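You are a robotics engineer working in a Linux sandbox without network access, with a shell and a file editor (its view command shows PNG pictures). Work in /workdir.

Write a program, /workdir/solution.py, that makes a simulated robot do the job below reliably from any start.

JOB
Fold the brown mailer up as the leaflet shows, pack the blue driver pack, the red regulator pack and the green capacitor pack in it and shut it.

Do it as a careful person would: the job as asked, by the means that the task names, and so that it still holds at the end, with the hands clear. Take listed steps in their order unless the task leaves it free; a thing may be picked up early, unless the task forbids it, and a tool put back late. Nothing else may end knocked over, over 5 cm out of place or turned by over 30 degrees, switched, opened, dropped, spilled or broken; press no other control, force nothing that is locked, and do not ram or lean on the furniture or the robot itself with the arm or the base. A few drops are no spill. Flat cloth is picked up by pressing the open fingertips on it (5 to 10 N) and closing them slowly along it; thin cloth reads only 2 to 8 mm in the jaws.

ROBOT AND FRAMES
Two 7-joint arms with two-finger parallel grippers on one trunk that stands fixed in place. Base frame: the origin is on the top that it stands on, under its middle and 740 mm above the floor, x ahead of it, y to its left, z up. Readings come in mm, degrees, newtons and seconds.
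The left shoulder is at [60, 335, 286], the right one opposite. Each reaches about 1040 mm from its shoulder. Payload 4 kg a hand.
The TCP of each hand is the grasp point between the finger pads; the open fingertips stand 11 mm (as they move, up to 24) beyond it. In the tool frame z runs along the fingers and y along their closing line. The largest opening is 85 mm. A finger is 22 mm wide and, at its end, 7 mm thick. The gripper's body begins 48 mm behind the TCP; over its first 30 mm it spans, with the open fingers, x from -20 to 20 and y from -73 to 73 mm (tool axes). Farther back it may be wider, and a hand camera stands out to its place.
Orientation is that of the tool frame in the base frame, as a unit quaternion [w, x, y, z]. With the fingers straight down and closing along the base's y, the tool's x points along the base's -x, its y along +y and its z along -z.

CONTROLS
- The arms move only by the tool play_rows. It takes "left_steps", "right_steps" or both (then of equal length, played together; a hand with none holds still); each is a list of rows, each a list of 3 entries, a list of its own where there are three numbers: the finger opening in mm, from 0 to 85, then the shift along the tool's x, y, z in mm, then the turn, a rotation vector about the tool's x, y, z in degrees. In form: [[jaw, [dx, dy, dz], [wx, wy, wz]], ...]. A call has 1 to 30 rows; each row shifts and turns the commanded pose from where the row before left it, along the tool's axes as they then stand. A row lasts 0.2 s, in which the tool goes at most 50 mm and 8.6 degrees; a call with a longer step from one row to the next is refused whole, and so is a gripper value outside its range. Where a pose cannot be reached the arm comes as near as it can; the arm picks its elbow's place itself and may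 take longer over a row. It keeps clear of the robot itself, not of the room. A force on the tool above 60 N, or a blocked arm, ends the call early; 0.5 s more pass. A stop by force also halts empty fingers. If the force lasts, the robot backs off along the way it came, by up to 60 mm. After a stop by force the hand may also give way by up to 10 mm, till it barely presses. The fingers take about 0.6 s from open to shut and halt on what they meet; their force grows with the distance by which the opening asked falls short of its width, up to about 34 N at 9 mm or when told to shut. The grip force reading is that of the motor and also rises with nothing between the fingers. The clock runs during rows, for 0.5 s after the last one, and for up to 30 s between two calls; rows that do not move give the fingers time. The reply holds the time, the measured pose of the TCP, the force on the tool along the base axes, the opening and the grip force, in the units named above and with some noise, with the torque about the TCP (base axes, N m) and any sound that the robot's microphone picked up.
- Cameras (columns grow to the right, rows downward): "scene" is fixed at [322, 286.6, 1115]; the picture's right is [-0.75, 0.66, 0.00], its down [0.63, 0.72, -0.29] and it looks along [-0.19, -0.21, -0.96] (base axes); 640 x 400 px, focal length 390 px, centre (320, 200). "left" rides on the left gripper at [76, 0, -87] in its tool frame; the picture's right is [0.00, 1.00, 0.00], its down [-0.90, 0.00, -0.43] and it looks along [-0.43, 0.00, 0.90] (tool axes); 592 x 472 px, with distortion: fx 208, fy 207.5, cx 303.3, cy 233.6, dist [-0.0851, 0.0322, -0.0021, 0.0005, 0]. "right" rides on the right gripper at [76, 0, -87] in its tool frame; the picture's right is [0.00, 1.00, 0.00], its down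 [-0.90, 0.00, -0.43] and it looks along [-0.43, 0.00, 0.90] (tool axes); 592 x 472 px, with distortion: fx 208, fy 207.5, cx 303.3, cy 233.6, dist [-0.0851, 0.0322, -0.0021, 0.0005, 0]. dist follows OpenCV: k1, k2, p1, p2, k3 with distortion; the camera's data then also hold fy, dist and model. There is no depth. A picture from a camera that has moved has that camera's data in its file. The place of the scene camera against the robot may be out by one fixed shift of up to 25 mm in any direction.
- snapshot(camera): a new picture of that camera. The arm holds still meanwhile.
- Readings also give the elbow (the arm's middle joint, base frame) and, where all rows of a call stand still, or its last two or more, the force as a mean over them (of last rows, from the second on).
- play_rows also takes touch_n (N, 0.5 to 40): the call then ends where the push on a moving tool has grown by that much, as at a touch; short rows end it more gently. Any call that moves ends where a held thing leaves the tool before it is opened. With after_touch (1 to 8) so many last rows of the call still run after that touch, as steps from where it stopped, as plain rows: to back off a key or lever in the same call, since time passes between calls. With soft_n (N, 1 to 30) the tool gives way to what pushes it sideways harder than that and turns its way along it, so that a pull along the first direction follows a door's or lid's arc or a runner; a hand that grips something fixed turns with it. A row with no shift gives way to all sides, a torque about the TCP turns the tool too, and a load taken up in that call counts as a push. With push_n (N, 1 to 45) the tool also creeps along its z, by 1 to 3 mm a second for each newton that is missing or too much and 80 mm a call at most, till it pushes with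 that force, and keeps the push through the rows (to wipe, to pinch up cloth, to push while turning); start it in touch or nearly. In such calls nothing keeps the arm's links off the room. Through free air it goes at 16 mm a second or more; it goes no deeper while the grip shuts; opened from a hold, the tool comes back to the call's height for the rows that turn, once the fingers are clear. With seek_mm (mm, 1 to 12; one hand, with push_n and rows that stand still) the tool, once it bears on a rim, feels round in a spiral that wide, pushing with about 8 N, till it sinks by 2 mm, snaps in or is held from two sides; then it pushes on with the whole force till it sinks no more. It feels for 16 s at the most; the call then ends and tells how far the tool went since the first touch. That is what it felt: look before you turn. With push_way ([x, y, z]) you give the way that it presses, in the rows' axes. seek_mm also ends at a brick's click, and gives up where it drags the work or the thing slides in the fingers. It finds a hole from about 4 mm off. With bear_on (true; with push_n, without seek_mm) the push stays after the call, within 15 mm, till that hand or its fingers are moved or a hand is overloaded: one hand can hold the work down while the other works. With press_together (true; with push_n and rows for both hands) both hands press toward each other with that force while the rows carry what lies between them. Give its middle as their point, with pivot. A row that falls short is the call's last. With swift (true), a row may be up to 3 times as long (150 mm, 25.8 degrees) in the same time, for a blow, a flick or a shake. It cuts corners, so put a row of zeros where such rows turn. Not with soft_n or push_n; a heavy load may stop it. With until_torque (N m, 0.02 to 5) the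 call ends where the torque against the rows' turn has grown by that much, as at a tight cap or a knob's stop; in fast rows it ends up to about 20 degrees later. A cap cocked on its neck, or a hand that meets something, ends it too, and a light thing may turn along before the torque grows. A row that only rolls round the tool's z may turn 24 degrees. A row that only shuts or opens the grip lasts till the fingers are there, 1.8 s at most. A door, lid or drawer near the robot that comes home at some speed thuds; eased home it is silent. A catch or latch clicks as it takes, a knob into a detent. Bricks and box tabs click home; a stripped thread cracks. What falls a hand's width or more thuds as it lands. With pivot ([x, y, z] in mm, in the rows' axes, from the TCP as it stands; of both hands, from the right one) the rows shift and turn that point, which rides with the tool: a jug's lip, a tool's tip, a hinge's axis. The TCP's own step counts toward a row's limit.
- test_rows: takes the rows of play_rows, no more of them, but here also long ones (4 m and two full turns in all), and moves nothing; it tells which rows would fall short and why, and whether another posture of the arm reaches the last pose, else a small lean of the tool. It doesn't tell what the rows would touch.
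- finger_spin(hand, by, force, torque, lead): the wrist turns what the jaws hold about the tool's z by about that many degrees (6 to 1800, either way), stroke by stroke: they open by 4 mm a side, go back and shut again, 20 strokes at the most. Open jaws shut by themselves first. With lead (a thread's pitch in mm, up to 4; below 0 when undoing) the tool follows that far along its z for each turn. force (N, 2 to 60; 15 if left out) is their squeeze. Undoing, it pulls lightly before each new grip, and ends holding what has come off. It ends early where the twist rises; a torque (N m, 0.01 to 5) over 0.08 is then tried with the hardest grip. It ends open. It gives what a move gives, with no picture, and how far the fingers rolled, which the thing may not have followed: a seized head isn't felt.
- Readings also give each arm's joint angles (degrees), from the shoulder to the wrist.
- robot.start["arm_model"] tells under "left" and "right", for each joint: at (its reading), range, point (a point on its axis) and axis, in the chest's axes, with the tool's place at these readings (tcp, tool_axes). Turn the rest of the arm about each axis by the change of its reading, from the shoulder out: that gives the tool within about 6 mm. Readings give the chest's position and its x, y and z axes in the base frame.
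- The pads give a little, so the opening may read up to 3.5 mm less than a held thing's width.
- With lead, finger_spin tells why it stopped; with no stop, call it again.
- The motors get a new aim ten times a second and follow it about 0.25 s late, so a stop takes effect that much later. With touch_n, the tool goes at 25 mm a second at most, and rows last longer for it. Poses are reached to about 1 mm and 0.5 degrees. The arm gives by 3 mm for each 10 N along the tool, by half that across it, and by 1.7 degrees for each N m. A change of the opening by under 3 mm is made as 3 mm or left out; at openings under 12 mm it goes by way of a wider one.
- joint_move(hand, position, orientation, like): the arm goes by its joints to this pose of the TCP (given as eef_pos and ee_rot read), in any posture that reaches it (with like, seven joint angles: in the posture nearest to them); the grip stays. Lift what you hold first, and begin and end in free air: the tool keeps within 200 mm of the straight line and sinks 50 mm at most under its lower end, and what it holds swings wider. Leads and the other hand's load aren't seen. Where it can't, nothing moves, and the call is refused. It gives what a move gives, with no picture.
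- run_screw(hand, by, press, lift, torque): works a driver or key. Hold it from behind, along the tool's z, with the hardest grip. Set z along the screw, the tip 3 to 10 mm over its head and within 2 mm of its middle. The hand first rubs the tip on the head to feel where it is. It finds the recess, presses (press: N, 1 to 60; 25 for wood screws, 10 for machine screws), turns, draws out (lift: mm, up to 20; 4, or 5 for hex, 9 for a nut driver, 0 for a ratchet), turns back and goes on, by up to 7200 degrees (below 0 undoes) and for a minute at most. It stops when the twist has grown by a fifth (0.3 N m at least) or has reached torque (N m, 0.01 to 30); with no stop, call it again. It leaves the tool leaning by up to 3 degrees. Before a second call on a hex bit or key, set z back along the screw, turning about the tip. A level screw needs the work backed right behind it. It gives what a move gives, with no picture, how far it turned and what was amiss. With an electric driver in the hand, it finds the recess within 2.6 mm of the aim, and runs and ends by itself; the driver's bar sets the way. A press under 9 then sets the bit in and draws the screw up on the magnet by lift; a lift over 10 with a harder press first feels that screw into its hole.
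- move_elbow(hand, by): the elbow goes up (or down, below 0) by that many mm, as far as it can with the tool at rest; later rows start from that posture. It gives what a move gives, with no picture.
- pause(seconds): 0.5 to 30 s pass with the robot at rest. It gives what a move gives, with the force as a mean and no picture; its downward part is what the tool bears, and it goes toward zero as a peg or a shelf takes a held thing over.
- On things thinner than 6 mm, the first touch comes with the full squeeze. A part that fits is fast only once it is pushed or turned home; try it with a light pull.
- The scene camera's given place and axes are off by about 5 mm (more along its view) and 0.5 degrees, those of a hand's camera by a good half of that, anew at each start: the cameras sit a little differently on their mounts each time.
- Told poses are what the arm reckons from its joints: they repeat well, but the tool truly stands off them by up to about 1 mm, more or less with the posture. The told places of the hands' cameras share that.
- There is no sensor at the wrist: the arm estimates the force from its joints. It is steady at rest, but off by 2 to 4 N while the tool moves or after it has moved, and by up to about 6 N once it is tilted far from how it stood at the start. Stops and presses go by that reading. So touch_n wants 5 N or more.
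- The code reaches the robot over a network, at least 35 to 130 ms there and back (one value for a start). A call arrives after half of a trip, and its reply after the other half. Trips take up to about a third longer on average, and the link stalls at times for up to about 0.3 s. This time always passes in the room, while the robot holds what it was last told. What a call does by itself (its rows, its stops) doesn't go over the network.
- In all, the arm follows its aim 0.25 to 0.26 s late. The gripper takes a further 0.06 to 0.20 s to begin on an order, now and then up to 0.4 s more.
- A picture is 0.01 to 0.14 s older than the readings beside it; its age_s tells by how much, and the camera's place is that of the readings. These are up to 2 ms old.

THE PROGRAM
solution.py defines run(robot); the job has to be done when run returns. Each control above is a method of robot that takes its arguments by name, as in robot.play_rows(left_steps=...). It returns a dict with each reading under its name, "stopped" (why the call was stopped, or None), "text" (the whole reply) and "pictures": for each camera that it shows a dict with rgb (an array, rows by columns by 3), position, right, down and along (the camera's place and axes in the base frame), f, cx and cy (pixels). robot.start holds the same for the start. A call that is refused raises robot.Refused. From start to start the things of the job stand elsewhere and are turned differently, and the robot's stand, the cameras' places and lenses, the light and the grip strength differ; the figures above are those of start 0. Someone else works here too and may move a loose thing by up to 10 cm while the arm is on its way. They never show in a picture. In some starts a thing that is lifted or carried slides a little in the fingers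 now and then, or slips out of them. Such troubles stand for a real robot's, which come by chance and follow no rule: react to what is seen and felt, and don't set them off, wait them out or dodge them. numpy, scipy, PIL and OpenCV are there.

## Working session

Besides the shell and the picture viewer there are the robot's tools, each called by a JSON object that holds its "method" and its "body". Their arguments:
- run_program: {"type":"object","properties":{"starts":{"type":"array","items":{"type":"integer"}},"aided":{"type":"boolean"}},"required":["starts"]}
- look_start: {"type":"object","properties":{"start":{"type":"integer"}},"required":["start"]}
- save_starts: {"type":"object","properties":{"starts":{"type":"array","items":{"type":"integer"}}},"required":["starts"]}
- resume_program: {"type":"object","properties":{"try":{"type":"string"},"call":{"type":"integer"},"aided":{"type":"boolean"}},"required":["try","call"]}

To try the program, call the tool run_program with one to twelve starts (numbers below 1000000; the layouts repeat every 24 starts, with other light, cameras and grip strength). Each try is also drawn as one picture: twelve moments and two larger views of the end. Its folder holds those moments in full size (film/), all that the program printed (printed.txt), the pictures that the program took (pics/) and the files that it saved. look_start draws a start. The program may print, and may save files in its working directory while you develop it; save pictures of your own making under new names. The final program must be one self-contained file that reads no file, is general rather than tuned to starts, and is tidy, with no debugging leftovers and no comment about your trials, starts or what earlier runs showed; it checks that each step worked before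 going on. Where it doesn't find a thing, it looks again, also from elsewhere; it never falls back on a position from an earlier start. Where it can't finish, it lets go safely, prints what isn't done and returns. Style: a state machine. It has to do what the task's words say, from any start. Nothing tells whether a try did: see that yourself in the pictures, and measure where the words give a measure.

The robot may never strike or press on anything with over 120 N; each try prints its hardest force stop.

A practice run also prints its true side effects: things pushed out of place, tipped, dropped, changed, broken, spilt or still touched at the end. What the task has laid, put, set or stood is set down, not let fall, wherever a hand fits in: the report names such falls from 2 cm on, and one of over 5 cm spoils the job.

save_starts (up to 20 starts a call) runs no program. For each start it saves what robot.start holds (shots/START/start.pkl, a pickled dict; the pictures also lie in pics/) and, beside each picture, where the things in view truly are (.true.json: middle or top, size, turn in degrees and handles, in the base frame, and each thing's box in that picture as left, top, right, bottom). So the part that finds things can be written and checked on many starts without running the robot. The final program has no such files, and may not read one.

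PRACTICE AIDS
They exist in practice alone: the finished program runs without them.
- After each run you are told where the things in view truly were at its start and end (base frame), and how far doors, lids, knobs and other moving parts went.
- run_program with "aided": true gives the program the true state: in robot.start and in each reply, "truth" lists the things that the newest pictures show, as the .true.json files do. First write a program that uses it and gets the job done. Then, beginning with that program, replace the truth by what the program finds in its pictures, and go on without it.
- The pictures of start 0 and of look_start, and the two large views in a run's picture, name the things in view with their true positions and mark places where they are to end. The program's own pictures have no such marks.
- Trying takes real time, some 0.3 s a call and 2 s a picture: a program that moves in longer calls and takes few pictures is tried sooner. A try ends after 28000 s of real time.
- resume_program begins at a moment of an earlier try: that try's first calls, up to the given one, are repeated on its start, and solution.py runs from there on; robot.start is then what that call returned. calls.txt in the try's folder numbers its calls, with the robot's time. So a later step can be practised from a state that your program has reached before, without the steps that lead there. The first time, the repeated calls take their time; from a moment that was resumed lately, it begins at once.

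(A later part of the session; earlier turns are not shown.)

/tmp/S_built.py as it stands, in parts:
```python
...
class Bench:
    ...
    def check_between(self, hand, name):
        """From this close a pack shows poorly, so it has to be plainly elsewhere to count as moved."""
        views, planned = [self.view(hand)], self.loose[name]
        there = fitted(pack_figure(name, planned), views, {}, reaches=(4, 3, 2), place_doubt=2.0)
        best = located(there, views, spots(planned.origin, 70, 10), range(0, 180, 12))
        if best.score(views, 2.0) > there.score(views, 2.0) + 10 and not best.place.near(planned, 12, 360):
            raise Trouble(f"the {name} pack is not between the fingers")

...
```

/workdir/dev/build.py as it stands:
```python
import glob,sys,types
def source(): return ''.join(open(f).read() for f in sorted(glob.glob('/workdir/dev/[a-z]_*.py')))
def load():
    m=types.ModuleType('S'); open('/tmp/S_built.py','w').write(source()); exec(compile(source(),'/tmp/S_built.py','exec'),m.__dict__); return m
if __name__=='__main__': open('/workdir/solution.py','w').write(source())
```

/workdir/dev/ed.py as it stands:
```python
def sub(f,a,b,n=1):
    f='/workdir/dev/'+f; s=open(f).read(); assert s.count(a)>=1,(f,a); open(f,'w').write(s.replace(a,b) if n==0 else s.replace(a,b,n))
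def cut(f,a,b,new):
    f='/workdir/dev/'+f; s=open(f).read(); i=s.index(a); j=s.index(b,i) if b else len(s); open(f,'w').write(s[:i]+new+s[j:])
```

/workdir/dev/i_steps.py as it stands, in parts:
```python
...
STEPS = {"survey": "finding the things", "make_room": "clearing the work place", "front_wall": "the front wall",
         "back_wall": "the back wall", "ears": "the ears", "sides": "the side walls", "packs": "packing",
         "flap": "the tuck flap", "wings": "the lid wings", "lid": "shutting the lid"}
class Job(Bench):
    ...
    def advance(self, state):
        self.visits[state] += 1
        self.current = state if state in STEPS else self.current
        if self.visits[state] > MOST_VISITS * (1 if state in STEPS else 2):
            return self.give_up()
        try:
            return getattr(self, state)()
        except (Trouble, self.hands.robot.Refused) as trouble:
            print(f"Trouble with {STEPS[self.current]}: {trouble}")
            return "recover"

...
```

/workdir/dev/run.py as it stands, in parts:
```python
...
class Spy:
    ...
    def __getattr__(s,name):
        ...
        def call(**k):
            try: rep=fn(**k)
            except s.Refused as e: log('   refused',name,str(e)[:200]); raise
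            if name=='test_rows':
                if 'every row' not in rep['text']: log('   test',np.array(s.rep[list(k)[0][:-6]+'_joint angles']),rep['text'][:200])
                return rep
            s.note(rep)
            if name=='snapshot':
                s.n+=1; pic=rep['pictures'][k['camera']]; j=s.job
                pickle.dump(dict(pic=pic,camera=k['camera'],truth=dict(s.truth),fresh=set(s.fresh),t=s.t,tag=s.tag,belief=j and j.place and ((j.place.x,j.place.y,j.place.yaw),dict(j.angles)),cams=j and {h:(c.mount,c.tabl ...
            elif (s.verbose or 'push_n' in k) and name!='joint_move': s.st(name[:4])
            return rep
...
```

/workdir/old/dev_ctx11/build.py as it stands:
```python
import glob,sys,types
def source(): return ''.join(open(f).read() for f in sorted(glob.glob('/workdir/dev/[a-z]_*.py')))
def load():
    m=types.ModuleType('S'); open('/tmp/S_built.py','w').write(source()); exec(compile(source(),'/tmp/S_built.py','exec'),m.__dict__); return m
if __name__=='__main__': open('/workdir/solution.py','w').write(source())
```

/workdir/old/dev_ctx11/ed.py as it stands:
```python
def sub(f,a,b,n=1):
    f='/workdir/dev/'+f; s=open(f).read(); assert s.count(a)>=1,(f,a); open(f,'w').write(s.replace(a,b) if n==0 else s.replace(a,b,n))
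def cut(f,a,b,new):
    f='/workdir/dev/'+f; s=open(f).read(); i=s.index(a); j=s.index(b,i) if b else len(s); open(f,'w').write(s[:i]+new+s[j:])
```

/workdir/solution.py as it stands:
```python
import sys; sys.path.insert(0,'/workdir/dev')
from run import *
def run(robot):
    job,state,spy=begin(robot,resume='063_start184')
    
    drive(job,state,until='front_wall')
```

{"method": "resume_program", "body": {"try": "063_start184", "call": 55, "aided": true}}

```text
start 184: the program ran to its end; ended at 184 s after 35 calls; force stops 0; side effects: none; picture: runs/064_start184/film.png
truly, at the start (base frame, mm): brown mailer middle [265.0, 9.0, 2.0], turned 84.0 degrees; blue driver pack middle [219.0, -319.0, 11.0], turned 160.0 degrees; brown mailer inside top [261.0, 9.0, 3.0], turned 84.0 degrees; red regulator pack middle [67.0, 221.0, 11.0], turned 170.0 degrees; green capacitor pack middle [7.0, -230.0, 11.0], turned 42.0 degrees; brown mailer left front ear middle [342.0, -122.0, 2.0], turned to -0.0 degrees (shut 90.0, open 0.0); brown mailer right front ear middle [369.0, 119.0, 2.0], turned to -0.0 degrees (shut 90.0, open 0.0); brown mailer left inner wall middle [242.0, -195.0, 2.0], turned to 0.0 degrees (shut 90.0, open 0.0); brown mailer front wall middle [356.0, -1.0, 2.0], turned to -0.0 degrees (shut 90.0, open 0.0); brown mailer left wall top middle [246.0, -159.0, 2.0], turned to 0.0 degrees (shut 90.0, open 0.0); brown mailer left outer wall middle [250.0, -122.0, 2.0], turned to -0.0 degrees (shut 90.0, open 0.0); brown mailer right outer wall middle [279.0, 140.0, 2.0], turned to -0.0 degrees (shut 90.0, open 0.0); brown mailer right wall top middle [284.0, 177.0, 2.0], turned to 0.0 degrees (shut 90.0, open 0.0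); brown mailer right inner wall middle [288.0, 213.0, 2.0], turned to 0.0 degrees (shut 90.0, open 0.0); brown mailer right back ear middle [188.0, 140.0, 2.0], turned to 0.0 degrees (shut 90.0, open 0.0); brown mailer back wall middle [173.0, 19.0, 2.0], turned to -0.0 degrees (shut 90.0, open 0.0)
truly, at the end (base frame, mm): brown mailer middle [265.0, 9.0, 2.0], turned 84.0 degrees; blue driver pack middle [219.0, -319.0, 11.0], turned 160.0 degrees; brown mailer inside top [261.0, 9.0, 3.0], turned 84.0 degrees; red regulator pack middle [240.0, 480.0, 11.0], turned -149.0 degrees; green capacitor pack middle [208.0, -481.0, 11.0], turned 30.0 degrees; card divider middle [186.0, 600.0, 48.0], turned 90.0 degrees; card divider middle [142.0, 600.0, 48.0], turned 90.0 degrees; card divider middle [98.0, 600.0, 48.0], turned 90.0 degrees; card divider middle [54.0, 600.0, 48.0], turned 90.0 degrees; divider block middle [120.0, 600.0, 13.0], turned 90.0 degrees; brown mailer right inner wall middle [288.0, 213.0, 2.0], turned to 0.0 degrees (shut 90.0, open 0.0); brown mailer left inner wall middle [242.0, -195.0, 2.0], turned to 0.0 degrees (shut 90.0, open 0.0); brown mailer right wall top middle [284.0, 177.0, 2.0], turned to 0.0 degrees (shut 90.0, open 0.0)
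truly, parts that move: brown mailer left front ear turns from 90 (shut) to 0 (open) degrees: -0 at the start, -0 to -0 on the way, -0 at the end; brown mailer right front ear turns from 90 (shut) to 0 (open) degrees: -0 at the start, -0 to -0 on the way, -0 at the end; brown mailer left inner wall turns from 90 (shut) to 0 (open) degrees: 0 at the start, 0 to 0 on the way, 0 at the end; brown mailer front wall turns from 90 (shut) to 0 (open) degrees: -0 at the start, -0 to -0 on the way, -0 at the end; brown mailer left wall top turns from 90 (shut) to 0 (open) degrees: 0 at the start, 0 to 0 on the way, 0 at the end; brown mailer left outer wall turns from 90 (shut) to 0 (open) degrees: -0 at the start, -0 to -0 on the way, -0 at the end; brown mailer right outer wall turns from 90 (shut) to 0 (open) degrees: -0 at the start, -0 to -0 on the way, -0 at the end; brown mailer right wall top turns from 90 (shut) to 0 (open) degrees: 0 at the start, 0 to 0 on the way, 0 at the end
```

```bash
cd /workdir; cat > tmp/e4.py <<'E'
import sys; sys.path.insert(0,'/workdir/dev')
from ed import *
sub('i_steps.py','''        except (Trouble, self.hands.robot.Refused) as trouble:
            print(f"Trouble with {STEPS''','''        except (Trouble, ValueError, self.hands.robot.Refused) as trouble:
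            print(f"Trouble with {STEPS''')
E
dev/py tmp/e4.py
python3 dev/build.py; python3 -m pyflakes solution.py 2>&1 | head; python3 -c "import solution"; wc solution.py
```

```text
python3.13: No module named pyflakes
  2194  13843 113881 solution.py
```

{"method": "run_program", "body": {"starts": [210,211,212,213,215,219,222,223]}}

```text
start 210: the program ran to its end; ended at 983 s after 435 calls; force stops 3, the hardest at 60 N; side effects: none; picture: runs/065_start210/film.png
truly, at the start (base frame, mm): brown mailer middle [230.0, 90.0, 2.0], turned 103.0 degrees; blue driver pack middle [236.0, -225.0, 11.0], turned -169.0 degrees; brown mailer inside top [226.0, 89.0, 3.0], turned 103.0 degrees; red regulator pack middle [191.0, 391.0, 11.0], turned -125.0 degrees; green capacitor pack middle [379.0, -121.0, 11.0], turned 168.0 degrees; brown mailer right front ear middle [291.0, 229.0, 2.0], turned to -0.0 degrees (shut 90.0, open 0.0); brown mailer left front ear middle [347.0, -7.0, 2.0], turned to -0.0 degrees (shut 90.0, open 0.0); brown mailer left inner wall middle [278.0, -109.0, 2.0], turned to 0.0 degrees (shut 90.0, open 0.0); brown mailer left wall top middle [270.0, -74.0, 2.0], turned to 0.0 degrees (shut 90.0, open 0.0); brown mailer left outer wall middle [261.0, -38.0, 2.0], turned to -0.0 degrees (shut 90.0, open 0.0); brown mailer right inner wall middle [183.0, 290.0, 2.0], turned to 0.0 degrees (shut 90.0, open 0.0); brown mailer right wall top middle [191.0, 254.0, 2.0], turned to 0.0 degrees (shut 90.0, open 0.0); brown mailer front wall middle [320.0, 111.0, 2.0], turned to 0.0 degrees (shut 90.0, open 0.0); brown mailer right outer wall middle [200.0, 218.0, 2.0], turned to -0.0 degrees (shut 90.0, open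 0.0); brown mailer left back ear middle [170.0, -49.0, 2.0], turned to 0.0 degrees (shut 90.0, open 0.0); card divider middle [286.0, 650.0, 48.0], turned 90.0 degrees
truly, at the end (base frame, mm): brown mailer right wall top middle [352.0, 187.0, 68.0], turned to 91.6 degrees (shut 90.0, open 0.0); brown mailer right lid wing middle [354.0, 178.0, 42.0], turned to 91.6 degrees (shut 90.0, open 0.0); brown mailer right outer wall middle [351.0, 190.0, 35.0], turned to 89.6 degrees (shut 90.0, open 0.0); brown mailer right inner wall middle [353.0, 183.0, 35.0], turned to 87.8 degrees (shut 90.0, open 0.0); brown mailer left wall top middle [415.0, 7.0, 69.0], turned to 83.3 degrees (shut 90.0, open 0.0); brown mailer back wall middle [328.0, 78.0, 35.0], turned to 90.9 degrees (shut 90.0, open 0.0); brown mailer lid middle [383.0, 97.0, 66.0], turned to 91.2 degrees (shut 90.0, open 0.0); brown mailer left lid wing middle [411.0, 14.0, 42.0], turned to 89.2 degrees (shut 90.0, open 0.0); brown mailer left inner wall middle [414.0, 11.0, 36.0], turned to 96.1 degrees (shut 90.0, open 0.0); brown mailer left outer wall middle [416.0, 4.0, 35.0], turned to 89.6 degrees (shut 90.0, open 0.0); brown mailer front wall middle [440.0, 117.0, 35.0], turned to 89.2 degrees (shut 90.0, open 0.0)
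truly, parts that move: brown mailer right front ear turns from 90 (shut) to 0 (open) degrees: -0 at the start, -56.9 to 158.2 on the way, 89.5 at the end; brown mailer left front ear turns from 90 (shut) to 0 (open) degrees: -0 at the start, -56.9 to 151.2 on the way, 89.5 at the end; brown mailer left inner wall turns from 90 (shut) to 0 (open) degrees: 0 at the start, 0 to 98.8 on the way, 96.1 at the end; brown mailer left wall top turns from 90 (shut) to 0 (open) degrees: 0 at the start, 0 to 99.4 on the way, 83.3 at the end; brown mailer left outer wall turns from 90 (shut) to 0 (open) degrees: -0 at the start, -0 to 90.1 on the way, 89.6 at the end; brown mailer right inner wall turns from 90 (shut) to 0 (open) degrees: 0 at the start, 0 to 99 on the way, 87.8 at the end; brown mailer right wall top turns from 90 (shut) to 0 (open) degrees: 0 at the start, 0 to 99.6 on the way, 91.6 at the end; brown mailer front wall turns from 90 (shut) to 0 (open) degrees: 0 at the start, 0 to 154.6 on the way, 89.2 at the end
Trouble with the front wall: stopped in row 14 (right hand): the force on the tool passed its limit at 60 N (the readings are from after the stop); the commanded pose is now the measured one
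Trouble with the front wall: stopped in row 14 (right hand): the force on the tool passed its limit at 60 N (the readings are from after the stop); the commanded pose is now the measured one
Trouble with the front wall: stopped in row 14 (right hand): the force on the tool passed its limit at 60 N (the readings are from after the stop); the commanded pose is now the measured one
Trouble with packing: the red pack is not between the fingers
The mailer is folded, packed and shut.

start 211: the program ran to its end; ended at 897 s after 391 calls; force stops 0; side effects: none; picture: runs/065_start211/film.png
truly, at the start (base frame, mm): brown mailer middle [199.0, 78.0, 2.0], turned 63.0 degrees; blue driver pack middle [333.0, -302.0, 11.0], turned -167.0 degrees; brown mailer inside top [195.0, 80.0, 3.0], turned 63.0 degrees; red regulator pack middle [243.0, 395.0, 11.0], turned 67.0 degrees; green capacitor pack middle [238.0, -211.0, 11.0], turned 79.0 degrees; brown mailer left front ear middle [226.0, -71.0, 2.0], turned to -0.0 degrees (shut 90.0, open 0.0); brown mailer front wall middle [281.0, 37.0, 2.0], turned to 0.0 degrees (shut 90.0, open 0.0); brown mailer right inner wall middle [290.0, 262.0, 2.0], turned to 0.0 degrees (shut 90.0, open 0.0); brown mailer right front ear middle [334.0, 146.0, 2.0], turned to -0.0 degrees (shut 90.0, open 0.0); brown mailer right wall top middle [274.0, 229.0, 2.0], turned to 0.0 degrees (shut 90.0, open 0.0); brown mailer left outer wall middle [140.0, -40.0, 2.0], turned to -0.0 degrees (shut 90.0, open 0.0); brown mailer left wall top middle [123.0, -73.0, 2.0], turned to 0.0 degrees (shut 90.0, open 0.0); brown mailer right outer wall middle [258.0, 196.0, 2.0], turned to -0.0 degrees (shut 90.0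, open 0.0); brown mailer left inner wall middle [107.0, -105.0, 2.0], turned to 0.0 degrees (shut 90.0, open 0.0)
truly, at the end (base frame, mm): brown mailer left wall top middle [323.0, -32.0, 69.0], turned to 85.1 degrees (shut 90.0, open 0.0); brown mailer right wall top middle [343.0, 158.0, 69.0], turned to 86.4 degrees (shut 90.0, open 0.0); brown mailer lid middle [332.0, 63.0, 66.0], turned to 91.5 degrees (shut 90.0, open 0.0); brown mailer left lid wing middle [323.0, -24.0, 41.0], turned to 89.1 degrees (shut 90.0, open 0.0); brown mailer right lid wing middle [340.0, 150.0, 41.0], turned to 89.5 degrees (shut 90.0, open 0.0); brown mailer left inner wall middle [324.0, -28.0, 36.0], turned to 94.3 degrees (shut 90.0, open 0.0); brown mailer left outer wall middle [323.0, -35.0, 35.0], turned to 89.6 degrees (shut 90.0, open 0.0); brown mailer right inner wall middle [342.0, 154.0, 36.0], turned to 93.0 degrees (shut 90.0, open 0.0); brown mailer right outer wall middle [343.0, 161.0, 35.0], turned to 89.6 degrees (shut 90.0, open 0.0); brown mailer back wall middle [275.0, 69.0, 35.0], turned to 90.8 degrees (shut 90.0, open 0.0); brown mailer front wall middle [392.0, 57.0, 35.0], turned to 89.6 degrees (shut 90.0, open 0.0); brown mailer tuck flap middle [389.0, 57.0, 34.0], turned to 88.1 degrees (shut 90.0, open 0.0)
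truly, parts that move: brown mailer left front ear turns from 90 (shut) to 0 (open) degrees: -0 at the start, -53.9 to 153.9 on the way, 89.5 at the end; brown mailer front wall turns from 90 (shut) to 0 (open) degrees: 0 at the start, 0 to 153.7 on the way, 89.6 at the end; brown mailer right inner wall turns from 90 (shut) to 0 (open) degrees: 0 at the start, 0 to 102.3 on the way, 93 at the end; brown mailer right front ear turns from 90 (shut) to 0 (open) degrees: -0 at the start, -53.9 to 152.6 on the way, 89.5 at the end; brown mailer right wall top turns from 90 (shut) to 0 (open) degrees: 0 at the start, 0 to 99.6 on the way, 86.4 at the end; brown mailer left outer wall turns from 90 (shut) to 0 (open) degrees: -0 at the start, -0 to 90.4 on the way, 89.6 at the end; brown mailer left wall top turns from 90 (shut) to 0 (open) degrees: 0 at the start, 0 to 99.7 on the way, 85.1 at the end; brown mailer right outer wall turns from 90 (shut) to 0 (open) degrees: -0 at the start, -0 to 90.3 on the way, 89.6 at the end
Trouble with packing: the green pack is not between the fingers
The mailer is folded, packed and shut.

start 212: the program ran to its end; ended at 976 s after 389 calls; force stops 0; side effects: none; picture: runs/065_start212/film.png
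truly, at the start (base frame, mm): brown mailer middle [271.0, -34.0, 2.0], turned 83.0 degrees; blue driver pack middle [185.0, -341.0, 11.0], turned 27.0 degrees; brown mailer inside top [267.0, -33.0, 3.0], turned 83.0 degrees; red regulator pack middle [256.0, 312.0, 11.0], turned 97.0 degrees; green capacitor pack middle [50.0, -224.0, 11.0], turned 136.0 degrees; brown mailer right front ear middle [377.0, 75.0, 2.0], turned to -0.0 degrees (shut 90.0, open 0.0); brown mailer left front ear middle [346.0, -166.0, 2.0], turned to -0.0 degrees (shut 90.0, open 0.0); brown mailer left inner wall middle [245.0, -237.0, 2.0], turned to 0.0 degrees (shut 90.0, open 0.0); brown mailer front wall middle [363.0, -46.0, 2.0], turned to -0.0 degrees (shut 90.0, open 0.0); brown mailer left wall top middle [250.0, -201.0, 2.0], turned to 0.0 degrees (shut 90.0, open 0.0); brown mailer left outer wall middle [254.0, -165.0, 2.0], turned to -0.0 degrees (shut 90.0, open 0.0); brown mailer right wall top middle [293.0, 134.0, 2.0], turned to 0.0 degrees (shut 90.0, open 0.0); brown mailer right outer wall middle [288.0, 97.0, 2.0], turned to -0.0 degrees (shut 90.0, open 0.0); brown mailer right inner wall middle [297.0, 170.0, 2.0], turned to 0.0 degrees (shut 90.0, open 0.0)
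truly, at the end (base frame, mm): brown mailer left wall top middle [304.0, -47.0, 69.0], turned to 89.4 degrees (shut 90.0, open 0.0); brown mailer right wall top middle [326.0, 142.0, 69.0], turned to 86.9 degrees (shut 90.0, open 0.0); brown mailer lid middle [314.0, 47.0, 66.0], turned to 91.4 degrees (shut 90.0, open 0.0); brown mailer left lid wing middle [303.0, -39.0, 41.0], turned to 90.2 degrees (shut 90.0, open 0.0); brown mailer right lid wing middle [324.0, 134.0, 41.0], turned to 89.3 degrees (shut 90.0, open 0.0); brown mailer left outer wall middle [303.0, -50.0, 35.0], turned to 89.6 degrees (shut 90.0, open 0.0); brown mailer left inner wall middle [304.0, -43.0, 36.0], turned to 90.0 degrees (shut 90.0, open 0.0); brown mailer right inner wall middle [325.0, 138.0, 36.0], turned to 92.4 degrees (shut 90.0, open 0.0); brown mailer right outer wall middle [326.0, 145.0, 35.0], turned to 89.6 degrees (shut 90.0, open 0.0); brown mailer back wall middle [257.0, 54.0, 35.0], turned to 90.8 degrees (shut 90.0, open 0.0); brown mailer tuck flap middle [371.0, 41.0, 34.0], turned to 88.2 degrees (shut 90.0, open 0.0); brown mailer front wall middle [374.0, 40.0, 35.0], turned to 89.2 degrees (shut 90.0, open 0.0)
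truly, parts that move: brown mailer right front ear turns from 90 (shut) to 0 (open) degrees: -0 at the start, -57.2 to 156.1 on the way, 89.5 at the end; brown mailer left front ear turns from 90 (shut) to 0 (open) degrees: -0 at the start, -57.2 to 158.2 on the way, 89.5 at the end; brown mailer left inner wall turns from 90 (shut) to 0 (open) degrees: 0 at the start, 0 to 98.7 on the way, 90 at the end; brown mailer front wall turns from 90 (shut) to 0 (open) degrees: -0 at the start, -0 to 154.7 on the way, 89.2 at the end; brown mailer left wall top turns from 90 (shut) to 0 (open) degrees: 0 at the start, 0 to 99.6 on the way, 89.4 at the end; brown mailer left outer wall turns from 90 (shut) to 0 (open) degrees: -0 at the start, -0 to 90.4 on the way, 89.6 at the end; brown mailer right wall top turns from 90 (shut) to 0 (open) degrees: 0 at the start, 0 to 99.3 on the way, 86.9 at the end; brown mailer right outer wall turns from 90 (shut) to 0 (open) degrees: -0 at the start, -0 to 90.1 on the way, 89.6 at the end
The mailer is folded, packed and shut.

start 213: the program ran to its end; ended at 961 s after 385 calls; force stops 0; side effects: none; picture: runs/065_start213/film.png
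truly, at the start (base frame, mm): brown mailer middle [169.0, -119.0, 2.0], turned 70.0 degrees; blue driver pack middle [325.0, -407.0, 11.0], turned -167.0 degrees; brown mailer inside top [165.0, -117.0, 3.0], turned 70.0 degrees; red regulator pack middle [165.0, 248.0, 11.0], turned 165.0 degrees; green capacitor pack middle [207.0, -432.0, 11.0], turned -167.0 degrees; brown mailer right front ear middle [295.0, -35.0, 2.0], turned to -0.0 degrees (shut 90.0, open 0.0); brown mailer right wall top middle [225.0, 40.0, 2.0], turned to 0.0 degrees (shut 90.0, open 0.0); brown mailer right outer wall middle [213.0, 6.0, 2.0], turned to -0.0 degrees (shut 90.0, open 0.0); brown mailer front wall middle [256.0, -150.0, 2.0], turned to 0.0 degrees (shut 90.0, open 0.0); brown mailer right inner wall middle [237.0, 75.0, 2.0], turned to 0.0 degrees (shut 90.0, open 0.0); brown mailer right back ear middle [123.0, 26.0, 2.0], turned to 0.0 degrees (shut 90.0, open 0.0); brown mailer left front ear middle [214.0, -263.0, 2.0], turned to -0.0 degrees (shut 90.0, open 0.0); brown mailer back wall middle [81.0, -88.0, 2.0], turned to -0.0 degrees (shut 90.0, open 0.0); brown mailer left outer wall middle [125.0, -243.0, 2.0], turned to -0.0 degrees (shut 90.0, open 0.0); brown mailer right lid wing middle [33.0, 48.0, 2.0], turned to 0.0 degrees (shut 90.0, open 0.0)
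truly, at the end (base frame, mm): brown mailer middle [365.0, 61.0, 2.0], turned -170.0 degrees; brown mailer left wall top middle [459.0, 77.0, 69.0], turned to 89.7 degrees (shut 90.0, open 0.0); brown mailer left front ear middle [453.0, 110.0, 34.0], turned to 89.5 degrees (shut 90.0, open 0.0); brown mailer lid middle [365.0, 61.0, 66.0], turned to 91.1 degrees (shut 90.0, open 0.0); brown mailer back wall middle [375.0, 4.0, 35.0], turned to 91.1 degrees (shut 90.0, open 0.0); brown mailer right wall top middle [271.0, 45.0, 69.0], turned to 88.1 degrees (shut 90.0, open 0.0); brown mailer front wall middle [355.0, 120.0, 35.0], turned to 89.2 degrees (shut 90.0, open 0.0); brown mailer tuck flap middle [356.0, 117.0, 34.0], turned to 88.5 degrees (shut 90.0, open 0.0); brown mailer left lid wing middle [451.0, 75.0, 41.0], turned to 89.6 degrees (shut 90.0, open 0.0); brown mailer left inner wall middle [455.0, 77.0, 36.0], turned to 89.7 degrees (shut 90.0, open 0.0); brown mailer left outer wall middle [462.0, 78.0, 35.0], turned to 89.6 degrees (shut 90.0, open 0.0); brown mailer right inner wall middle [275.0, 46.0, 36.0], turned to 91.3 degrees (shut 90.0, open 0.0); brown mailer right outer wall middle [268.0, 45.0, 35.0], turned to 89.6 degrees (shut 90.0, open 0.0); card divider middle [286.0, 500.0, 48.0], turned 90.0 degrees; card divider middle [242.0, 500.0, 48.0], turned 90.0 degrees; card divider middle [198.0, 500.0, 48.0], turned 90.0 degrees
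truly, parts that move: brown mailer right front ear turns from 90 (shut) to 0 (open) degrees: -0 at the start, -55.5 to 153.8 on the way, 89.5 at the end; brown mailer right wall top turns from 90 (shut) to 0 (open) degrees: 0 at the start, 0 to 99.3 on the way, 88.1 at the end; brown mailer right outer wall turns from 90 (shut) to 0 (open) degrees: -0 at the start, -0 to 90.4 on the way, 89.6 at the end; brown mailer front wall turns from 90 (shut) to 0 (open) degrees: 0 at the start, 0 to 154.2 on the way, 89.2 at the end; brown mailer right inner wall turns from 90 (shut) to 0 (open) degrees: 0 at the start, 0 to 98.8 on the way, 91.3 at the end; brown mailer right back ear turns from 90 (shut) to 0 (open) degrees: 0 at the start, 0 to 144.8 on the way, 89.5 at the end; brown mailer left front ear turns from 90 (shut) to 0 (open) degrees: -0 at the start, -55.5 to 154.5 on the way, 89.5 at the end; brown mailer back wall turns from 90 (shut) to 0 (open) degrees: -0 at the start, -0 to 130.4 on the way, 91.1 at the end
Trouble with the tuck flap: stopped in row 26 (left hand): the arm was blocked (upper arm on something outside); the commanded pose is now the measured one
The mailer is folded, packed and shut.

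start 215: the program ran to its end; ended at 945 s after 371 calls; force stops 0; side effects: none; picture: runs/065_start215/film.png
truly, at the start (base frame, mm): brown mailer middle [212.0, 46.0, 2.0], turned 124.0 degrees; blue driver pack middle [277.0, -274.0, 11.0], turned 52.0 degrees; brown mailer inside top [209.0, 44.0, 3.0], turned 124.0 degrees; red regulator pack middle [197.0, 326.0, 11.0], turned 137.0 degrees; green capacitor pack middle [163.0, -273.0, 11.0], turned 62.0 degrees; brown mailer front wall middle [289.0, 97.0, 2.0], turned to 0.0 degrees (shut 90.0, open 0.0); brown mailer left front ear middle [355.0, -5.0, 2.0], turned to -0.0 degrees (shut 90.0, open 0.0); brown mailer left inner wall middle [326.0, -125.0, 2.0], turned to 0.0 degrees (shut 90.0, open 0.0); brown mailer left wall top middle [306.0, -95.0, 2.0], turned to 0.0 degrees (shut 90.0, open 0.0); brown mailer right front ear middle [221.0, 197.0, 2.0], turned to -0.0 degrees (shut 90.0, open 0.0); brown mailer left outer wall middle [285.0, -64.0, 2.0], turned to -0.0 degrees (shut 90.0, open 0.0); brown mailer left back ear middle [203.0, -106.0, 2.0], turned to 0.0 degrees (shut 90.0, open 0.0); brown mailer right outer wall middle [139.0, 156.0, 2.0], turned to -0.0 degrees (shut 90.0, open 0.0); brown mailer right wall top middle [119.0, 187.0, 2.0], turned to 0.0 degrees (shut 90.0, open 0.0); brown mailer back wall middle [135.0, -5.0, 2.0], turned to -0.0 degrees (shut 90.0, open 0.0); brown mailer right inner wall middle [99.0, 217.0, 2.0], turned to 0.0 degrees (shut 90.0, open 0.0)
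truly, at the end (base frame, mm): brown mailer left wall top middle [322.0, -148.0, 69.0], turned to 86.8 degrees (shut 90.0, open 0.0); brown mailer right wall top middle [288.0, 40.0, 69.0], turned to 88.4 degrees (shut 90.0, open 0.0); brown mailer left lid wing middle [319.0, -140.0, 41.0], turned to 90.7 degrees (shut 90.0, open 0.0); brown mailer lid middle [304.0, -54.0, 66.0], turned to 91.4 degrees (shut 90.0, open 0.0); brown mailer right lid wing middle [288.0, 31.0, 41.0], turned to 90.9 degrees (shut 90.0, open 0.0); brown mailer left outer wall middle [322.0, -151.0, 35.0], turned to 89.6 degrees (shut 90.0, open 0.0); brown mailer left inner wall middle [321.0, -144.0, 36.0], turned to 92.6 degrees (shut 90.0, open 0.0); brown mailer right outer wall middle [287.0, 43.0, 35.0], turned to 89.6 degrees (shut 90.0, open 0.0); brown mailer right inner wall middle [289.0, 36.0, 36.0], turned to 91.0 degrees (shut 90.0, open 0.0); brown mailer back wall middle [247.0, -65.0, 35.0], turned to 90.8 degrees (shut 90.0, open 0.0); brown mailer front wall middle [363.0, -44.0, 35.0], turned to 89.5 degrees (shut 90.0, open 0.0); brown mailer tuck flap middle [360.0, -44.0, 34.0], turned to 88.2 degrees (shut 90.0, open 0.0)
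truly, parts that move: brown mailer front wall turns from 90 (shut) to 0 (open) degrees: 0 at the start, 0 to 154 on the way, 89.5 at the end; brown mailer left front ear turns from 90 (shut) to 0 (open) degrees: -0 at the start, -55 to 156.2 on the way, 89.5 at the end; brown mailer left inner wall turns from 90 (shut) to 0 (open) degrees: 0 at the start, 0 to 97.9 on the way, 92.6 at the end; brown mailer left wall top turns from 90 (shut) to 0 (open) degrees: 0 at the start, 0 to 99.4 on the way, 86.8 at the end; brown mailer right front ear turns from 90 (shut) to 0 (open) degrees: -0 at the start, -55 to 155.6 on the way, 89.5 at the end; brown mailer left outer wall turns from 90 (shut) to 0 (open) degrees: -0 at the start, -0 to 90.2 on the way, 89.6 at the end; brown mailer left back ear turns from 90 (shut) to 0 (open) degrees: 0 at the start, 0 to 150.4 on the way, 89.5 at the end; brown mailer right outer wall turns from 90 (shut) to 0 (open) degrees: -0 at the start, -0.1 to 90.4 on the way, 89.6 at the end
The mailer is folded, packed and shut.

start 219: the program ran to its end; ended at 928 s after 395 calls; force stops 0; side effects: none; picture: runs/065_start219/film.png
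truly, at the start (base frame, mm): brown mailer middle [280.0, -150.0, 2.0], turned 123.0 degrees; blue driver pack middle [231.0, -439.0, 11.0], turned 179.0 degrees; brown mailer inside top [277.0, -152.0, 3.0], turned 123.0 degrees; red regulator pack middle [168.0, 283.0, 11.0], turned 6.0 degrees; green capacitor pack middle [145.0, -556.0, 11.0], turned -153.0 degrees; brown mailer front wall middle [357.0, -99.0, 2.0], turned to 0.0 degrees (shut 90.0, open 0.0); brown mailer right front ear middle [289.0, 1.0, 2.0], turned to -0.0 degrees (shut 90.0, open 0.0); brown mailer left front ear middle [423.0, -201.0, 2.0], turned to -0.0 degrees (shut 90.0, open 0.0); brown mailer right outer wall middle [207.0, -40.0, 2.0], turned to -0.0 degrees (shut 90.0, open 0.0); brown mailer right wall top middle [187.0, -9.0, 2.0], turned to 0.0 degrees (shut 90.0, open 0.0); brown mailer left outer wall middle [353.0, -260.0, 2.0], turned to -0.0 degrees (shut 90.0, open 0.0); brown mailer right inner wall middle [167.0, 21.0, 2.0], turned to 0.0 degrees (shut 90.0, open 0.0); brown mailer back wall middle [203.0, -201.0, 2.0], turned to -0.0 degrees (shut 90.0, open 0.0); brown mailer left wall top middle [373.0, -291.0, 2.0], turned to 0.0 degrees (shut 90.0, open 0.0); brown mailer left inner wall middle [393.0, -321.0, 2.0], turned to 0.0 degrees (shut 90.0, open 0.0); brown mailer right back ear middle [137.0, -99.0, 2.0], turned to 0.0 degrees (shut 90.0, open 0.0)
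truly, at the end (base frame, mm): brown mailer right wall top middle [344.0, 48.0, 69.0], turned to 84.0 degrees (shut 90.0, open 0.0); brown mailer left wall top middle [354.0, -142.0, 69.0], turned to 88.3 degrees (shut 90.0, open 0.0); brown mailer lid middle [348.0, -47.0, 66.0], turned to 91.1 degrees (shut 90.0, open 0.0); brown mailer right lid wing middle [343.0, 40.0, 41.0], turned to 91.0 degrees (shut 90.0, open 0.0); brown mailer left lid wing middle [353.0, -134.0, 41.0], turned to 89.1 degrees (shut 90.0, open 0.0); brown mailer right inner wall middle [344.0, 44.0, 36.0], turned to 95.4 degrees (shut 90.0, open 0.0); brown mailer right outer wall middle [344.0, 52.0, 35.0], turned to 89.6 degrees (shut 90.0, open 0.0); brown mailer left outer wall middle [354.0, -145.0, 35.0], turned to 89.6 degrees (shut 90.0, open 0.0); brown mailer left inner wall middle [354.0, -138.0, 36.0], turned to 91.0 degrees (shut 90.0, open 0.0); brown mailer back wall middle [291.0, -50.0, 35.0], turned to 91.1 degrees (shut 90.0, open 0.0); brown mailer tuck flap middle [405.0, -44.0, 34.0], turned to 88.5 degrees (shut 90.0, open 0.0); brown mailer front wall middle [408.0, -44.0, 35.0], turned to 89.3 degrees (shut 90.0, open 0.0)
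truly, parts that move: brown mailer front wall turns from 90 (shut) to 0 (open) degrees: 0 at the start, 0 to 153.1 on the way, 89.3 at the end; brown mailer right front ear turns from 90 (shut) to 0 (open) degrees: -0 at the start, -51.6 to 154.4 on the way, 89.5 at the end; brown mailer left front ear turns from 90 (shut) to 0 (open) degrees: -0 at the start, -51.6 to 156.1 on the way, 89.5 at the end; brown mailer right outer wall turns from 90 (shut) to 0 (open) degrees: -0 at the start, -0 to 90.4 on the way, 89.6 at the end; brown mailer right wall top turns from 90 (shut) to 0 (open) degrees: 0 at the start, 0 to 99.2 on the way, 84 at the end; brown mailer left outer wall turns from 90 (shut) to 0 (open) degrees: -0 at the start, -0 to 90.1 on the way, 89.6 at the end; brown mailer right inner wall turns from 90 (shut) to 0 (open) degrees: 0 at the start, 0 to 102 on the way, 95.4 at the end; brown mailer back wall turns from 90 (shut) to 0 (open) degrees: -0 at the start, -0 to 132.2 on the way, 91.1 at the end
Trouble with the back wall: it found no way there; nothing moved
Trouble with packing: the blue pack is not between the fingers
The mailer is folded, packed and shut.

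start 222: the program ran to its end; ended at 980 s after 382 calls; force stops 0; side effects: none; picture: runs/065_start222/film.png
truly, at the start (base frame, mm): brown mailer middle [214.0, -44.0, 2.0], turned 60.0 degrees; blue driver pack middle [262.0, -316.0, 11.0], turned -36.0 degrees; brown mailer inside top [210.0, -42.0, 3.0], turned 60.0 degrees; red regulator pack middle [159.0, 314.0, 11.0], turned 70.0 degrees; green capacitor pack middle [211.0, -464.0, 11.0], turned 47.0 degrees; brown mailer right front ear middle [354.0, 14.0, 2.0], turned to -0.0 degrees (shut 90.0, open 0.0); brown mailer right inner wall middle [318.0, 133.0, 2.0], turned to 0.0 degrees (shut 90.0, open 0.0); brown mailer right wall top middle [299.0, 101.0, 2.0], turned to 0.0 degrees (shut 90.0, open 0.0); brown mailer right outer wall middle [281.0, 70.0, 2.0], turned to -0.0 degrees (shut 90.0, open 0.0); brown mailer front wall middle [293.0, -91.0, 2.0], turned to 0.0 degrees (shut 90.0, open 0.0); brown mailer left front ear middle [231.0, -195.0, 2.0], turned to -0.0 degrees (shut 90.0, open 0.0)
truly, at the end (base frame, mm): brown mailer right wall top middle [322.0, 52.0, 69.0], turned to 87.1 degrees (shut 90.0, open 0.0); brown mailer left wall top middle [345.0, -137.0, 69.0], turned to 86.3 degrees (shut 90.0, open 0.0); brown mailer lid middle [333.0, -42.0, 66.0], turned to 91.1 degrees (shut 90.0, open 0.0); brown mailer right lid wing middle [322.0, 44.0, 41.0], turned to 89.1 degrees (shut 90.0, open 0.0); brown mailer left lid wing middle [343.0, -128.0, 41.0], turned to 90.9 degrees (shut 90.0, open 0.0); brown mailer right outer wall middle [321.0, 56.0, 35.0], turned to 89.6 degrees (shut 90.0, open 0.0); brown mailer right inner wall middle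 [322.0, 48.0, 36.0], turned to 92.3 degrees (shut 90.0, open 0.0); brown mailer left inner wall middle [345.0, -133.0, 36.0], turned to 93.1 degrees (shut 90.0, open 0.0); brown mailer left outer wall middle [346.0, -140.0, 35.0], turned to 89.6 degrees (shut 90.0, open 0.0); brown mailer back wall middle [276.0, -49.0, 35.0], turned to 91.1 degrees (shut 90.0, open 0.0); brown mailer tuck flap middle [390.0, -35.0, 34.0], turned to 88.6 degrees (shut 90.0, open 0.0); brown mailer front wall middle [393.0, -35.0, 35.0], turned to 89.2 degrees (shut 90.0, open 0.0)
truly, parts that move: brown mailer right front ear turns from 90 (shut) to 0 (open) degrees: -0 at the start, -57.7 to 155.9 on the way, 89.5 at the end; brown mailer right inner wall turns from 90 (shut) to 0 (open) degrees: 0 at the start, 0 to 98.2 on the way, 92.3 at the end; brown mailer right wall top turns from 90 (shut) to 0 (open) degrees: 0 at the start, 0 to 99.4 on the way, 87.1 at the end; brown mailer right outer wall turns from 90 (shut) to 0 (open) degrees: -0 at the start, -0.1 to 90.4 on the way, 89.6 at the end; brown mailer front wall turns from 90 (shut) to 0 (open) degrees: 0 at the start, 0 to 154.8 on the way, 89.2 at the end; brown mailer left front ear turns from 90 (shut) to 0 (open) degrees: -0 at the start, -57.7 to 154.8 on the way, 89.5 at the end; brown mailer right lid wing turns from 90 (shut) to 0 (open) degrees: 0 at the start, 0 to 151 on the way, 89.1 at the end; brown mailer right back ear turns from 90 (shut) to 0 (open) degrees: 0 at the start, 0 to 147.7 on the way, 89.5 at the end
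The mailer is folded, packed and shut.

start 223: the program ran to its end; ended at 908 s after 383 calls; force stops 0; side effects: none; picture: runs/065_start223/film.png
truly, at the start (base frame, mm): brown mailer middle [212.0, -130.0, 2.0], turned 59.0 degrees; blue driver pack middle [230.0, -384.0, 11.0], turned -45.0 degrees; brown mailer inside top [208.0, -128.0, 3.0], turned 59.0 degrees; red regulator pack middle [166.0, 235.0, 11.0], turned -24.0 degrees; green capacitor pack middle [183.0, -492.0, 11.0], turned -156.0 degrees; brown mailer right front ear middle [352.0, -73.0, 2.0], turned to -0.0 degrees (shut 90.0, open 0.0); brown mailer right inner wall middle [317.0, 46.0, 2.0], turned to 0.0 degrees (shut 90.0, open 0.0); brown mailer right wall top middle [298.0, 15.0, 2.0], turned to 0.0 degrees (shut 90.0, open 0.0); brown mailer right outer wall middle [279.0, -17.0, 2.0], turned to -0.0 degrees (shut 90.0, open 0.0); brown mailer front wall middle [291.0, -177.0, 2.0], turned to 0.0 degrees (shut 90.0, open 0.0)
truly, at the end (base frame, mm): brown mailer middle [338.0, -27.0, 2.0], turned 96.0 degrees; brown mailer right wall top middle [327.0, 67.0, 69.0], turned to 86.2 degrees (shut 90.0, open 0.0); brown mailer left wall top middle [349.0, -122.0, 69.0], turned to 86.1 degrees (shut 90.0, open 0.0); brown mailer lid middle [338.0, -27.0, 66.0], turned to 91.1 degrees (shut 90.0, open 0.0); brown mailer right lid wing middle [327.0, 59.0, 41.0], turned to 91.1 degrees (shut 90.0, open 0.0); brown mailer left lid wing middle [347.0, -114.0, 41.0], turned to 89.3 degrees (shut 90.0, open 0.0); brown mailer right inner wall middle [328.0, 64.0, 36.0], turned to 93.2 degrees (shut 90.0, open 0.0); brown mailer right outer wall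 middle [327.0, 71.0, 35.0], turned to 89.6 degrees (shut 90.0, open 0.0); brown mailer left inner wall middle [348.0, -118.0, 36.0], turned to 93.3 degrees (shut 90.0, open 0.0); brown mailer left outer wall middle [349.0, -125.0, 35.0], turned to 89.6 degrees (shut 90.0, open 0.0); brown mailer right front ear middle [360.0, 71.0, 34.0], turned to 89.5 degrees (shut 90.0, open 0.0); brown mailer back wall middle [280.0, -34.0, 35.0], turned to 91.1 degrees (shut 90.0, open 0.0); brown mailer front wall middle [397.0, -21.0, 35.0], turned to 89.3 degrees (shut 90.0, open 0.0); brown mailer tuck flap middle [394.0, -21.0, 34.0], turned to 88.5 degrees (shut 90.0, open 0.0)
truly, parts that move: brown mailer right front ear turns from 90 (shut) to 0 (open) degrees: -0 at the start, -59.3 to 156.8 on the way, 89.5 at the end; brown mailer right inner wall turns from 90 (shut) to 0 (open) degrees: 0 at the start, 0 to 98 on the way, 93.2 at the end; brown mailer right wall top turns from 90 (shut) to 0 (open) degrees: 0 at the start, 0 to 99.6 on the way, 86.2 at the end; brown mailer right outer wall turns from 90 (shut) to 0 (open) degrees: -0 at the start, -0.1 to 90.4 on the way, 89.6 at the end; brown mailer front wall turns from 90 (shut) to 0 (open) degrees: 0 at the start, 0 to 155.3 on the way, 89.3 at the end; brown mailer left front ear turns from 90 (shut) to 0 (open) degrees: -0 at the start, -59.3 to 155.4 on the way, 89.5 at the end; brown mailer back wall turns from 90 (shut) to 0 (open) degrees: -0 at the start, -0.1 to 133.4 on the way, 91.1 at the end; brown mailer right back ear turns from 90 (shut) to 0 (open) degrees: 0 at the start, 0 to 147.8 on the way, 89.5 at the end
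Trouble with packing: the blue pack is not between the fingers
The mailer is folded, packed and shut.
```

```bash
cd /workdir; cp solution.py old/solution_065.py; ls runs/065_start213 runs/065_start213/film; ls runs/065_start213/pics | tail -5; cat runs/065_start213/printed.txt; grep -n -i "stop\|block" runs/065_start21[03]/calls.txt | head -20; sed -n 1,5p runs/065_start210/calls.txt
```

```text
runs/065_start213:
calls.txt
film
film.png
pics
printed.txt
solution.py

runs/065_start213/film:
00_0s.png
01_39s.png
02_69s.png
03_120s.png
04_156s.png
05_227s.png
06_287s.png
07_406s.png
08_511s.png
09_711s.png
10_837s.png
11_961s.png
422_right.png
435_left.json
435_left.png
436_right.json
436_right.png
Trouble with the tuck flap: stopped in row 26 (left hand): the arm was blocked (upper arm on something outside); the commanded pose is now the measured one
The mailer is folded, packed and shut.
1 1.2 s play_rows
2 2.1 s play_rows
3 6.8 s joint_move
4 6.9 s snapshot
5 9.1 s play_rows
```

View /workdir/runs/065_start213/film.png

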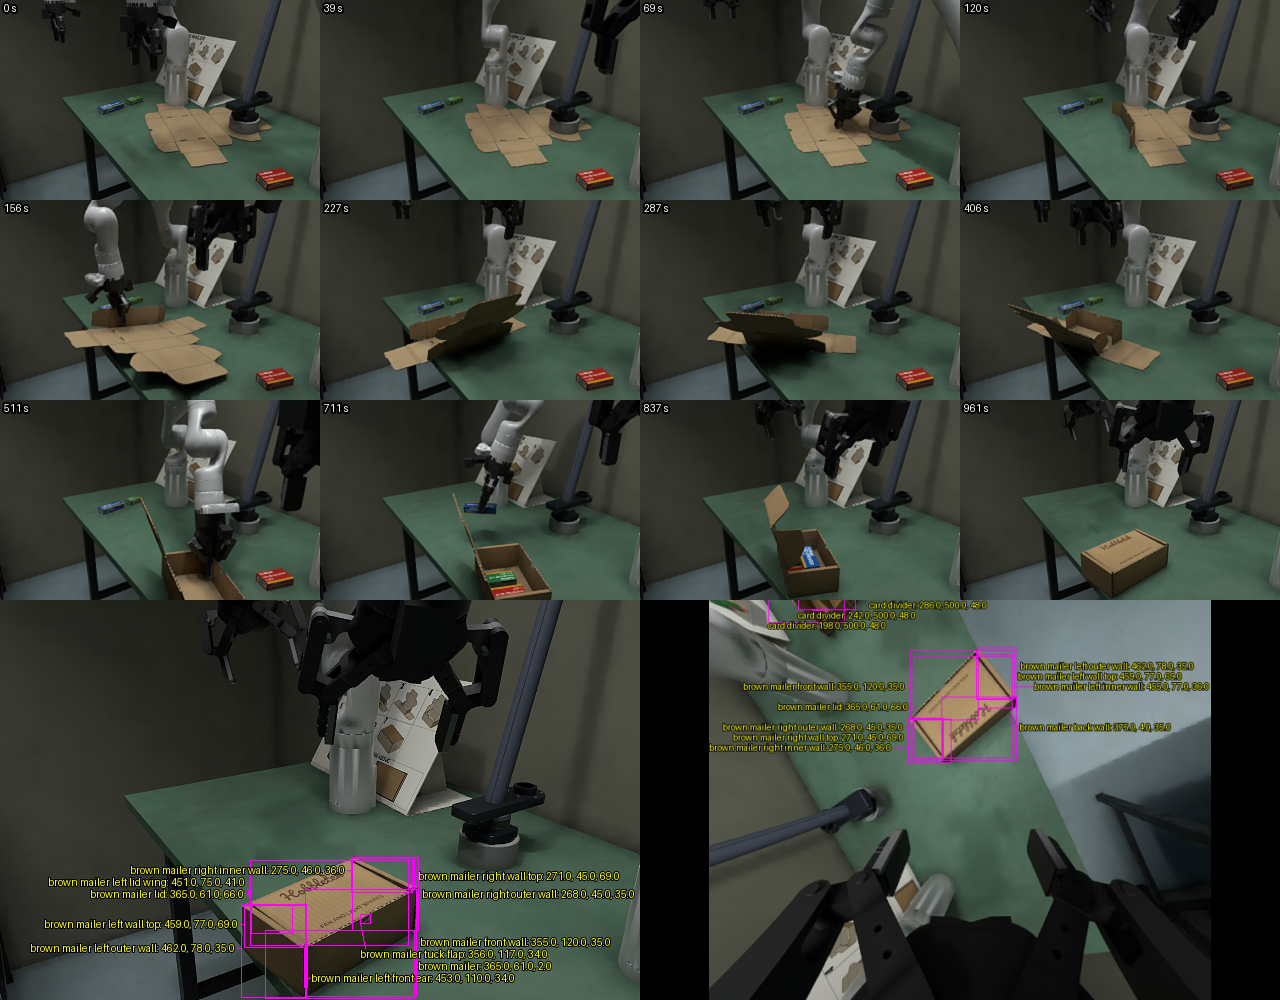

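```bash
cd /workdir; awk '$2>715 && $2<815' runs/065_start213/calls.txt | tr '\n' ';' | sed 's/play_rows/p/g; s/joint_move/J/g; s/snapshot/S/g; s/test_rows/t/g; s/ s / /g'; echo; ls runs/065_start213/pics | grep png | tr '\n' ' ' | tail -c 500; echo; awk '$2>45 && $2<215' runs/065_start210/calls.txt | tr '\n' ';' | sed 's/play_rows/p/g; s/joint_move/J/g; s/snapshot/S/g; s/test_rows/t/g; s/ s / /g'; cat runs/065_start213/pics/436_right.json | head -c 600
```

```text
275 716.6 p;276 716.7 S;277 717.5 p;278 721.6 p;279 724.2 p;280 726.4 p;281 729.0 J;282 730.7 J;283 730.8 S;284 732.4 p;285 732.5 S;286 735.7 J;287 738.4 J;288 738.5 t;289 738.6 S;290 740.6 p;291 744.4 p;292 746.3 p;293 753.9 J;294 754.0 t;295 754.1 S;296 756.8 p;297 760.1 p;298 766.6 p;299 771.2 p;300 775.2 J;301 778.8 p;302 781.5 J;303 783.4 J;304 785.2 p;305 785.4 S;306 787.2 p;307 787.2 S;308 789.6 J;309 792.1 J;310 792.2 t;311 792.2 S;312 794.4 p;313 798.2 p;314 802.2 J;315 802.3 t;316 802.4 S;317 804.7 p;318 811.3 p;
_left.png 241_left.png 243_right.png 248_left.png 259_right.png 263_right.png 269_right.png 278_left.png 280_right.png 285_right.png 289_right.png 295_right.png 303_left.png 305_right.png 310_right.png 314_right.png 322_right.png 329_left.png 331_right.png 335_right.png 342_left.png 352_left.png 354_right.png 358_right.png 364_left.png 375_left.png 378_right.png 382_left.png 387_right.png 398_left.png 400_right.png 404_left.png 412_left.png 417_right.png 422_right.png 435_left.png 436_right.png 
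34 47.0 p;35 47.0 S;36 60.5 J;37 60.5 t;38 60.6 S;39 62.5 p;40 66.1 p;41 68.7 p;42 71.1 J;43 72.9 J;44 72.9 S;45 74.7 p;46 74.7 S;47 76.8 J;48 79.4 J;49 79.5 t;50 79.5 S;51 81.5 p;52 85.0 p;53 87.6 p;54 89.6 J;55 91.3 J;56 91.3 S;57 93.1 p;58 93.1 S;59 95.0 J;60 97.6 J;61 97.7 t;62 97.7 S;63 100.1 p;64 103.7 p;65 106.3 p;66 108.5 J;67 110.2 J;68 110.3 S;69 112.2 p;70 112.3 S;71 114.2 J;72 116.8 J;73 116.8 t;74 116.8 S;75 118.8 p;76 122.1 p;77 131.9 J;78 131.9 t;79 132.0 S;80 133.1 p;81 135.1 p;82 141.6 p;83 148.2 p;84 154.7 p;85 157.3 p;86 159.3 p;87 162.0 J;88 164.5 p;89 166.7 J;90 168.6 J;91 170.5 p;92 170.6 S;93 172.5 p;94 172.6 S;95 177.6 J;96 180.9 J;97 180.9 t;98 181.0 S;99 182.8 p;100 186.5 p;101 191.8 p;102 197.1 J;103 197.2 t;104 197.2 S;105 199.3 p;106 201.6 p;107 203.2 p;108 205.1 p;109 208.6 p;110 214.2 J;111 214.3 t;{"position": [405.7, -89.0, 439.1], "right": [0.8557, -0.4621, -0.2332], "down": [-0.4243, -0.8842, 0.1952], "along": [-0.2964, -0.068, -0.9527], "f": 208.0, "cx": 303.3, "cy": 233.6, "fy": 207.5, "dist": [-0.0851, 0.0322, -0.0021, 0.0005, 0], "model": "radial", "age_s": 0.037}
```

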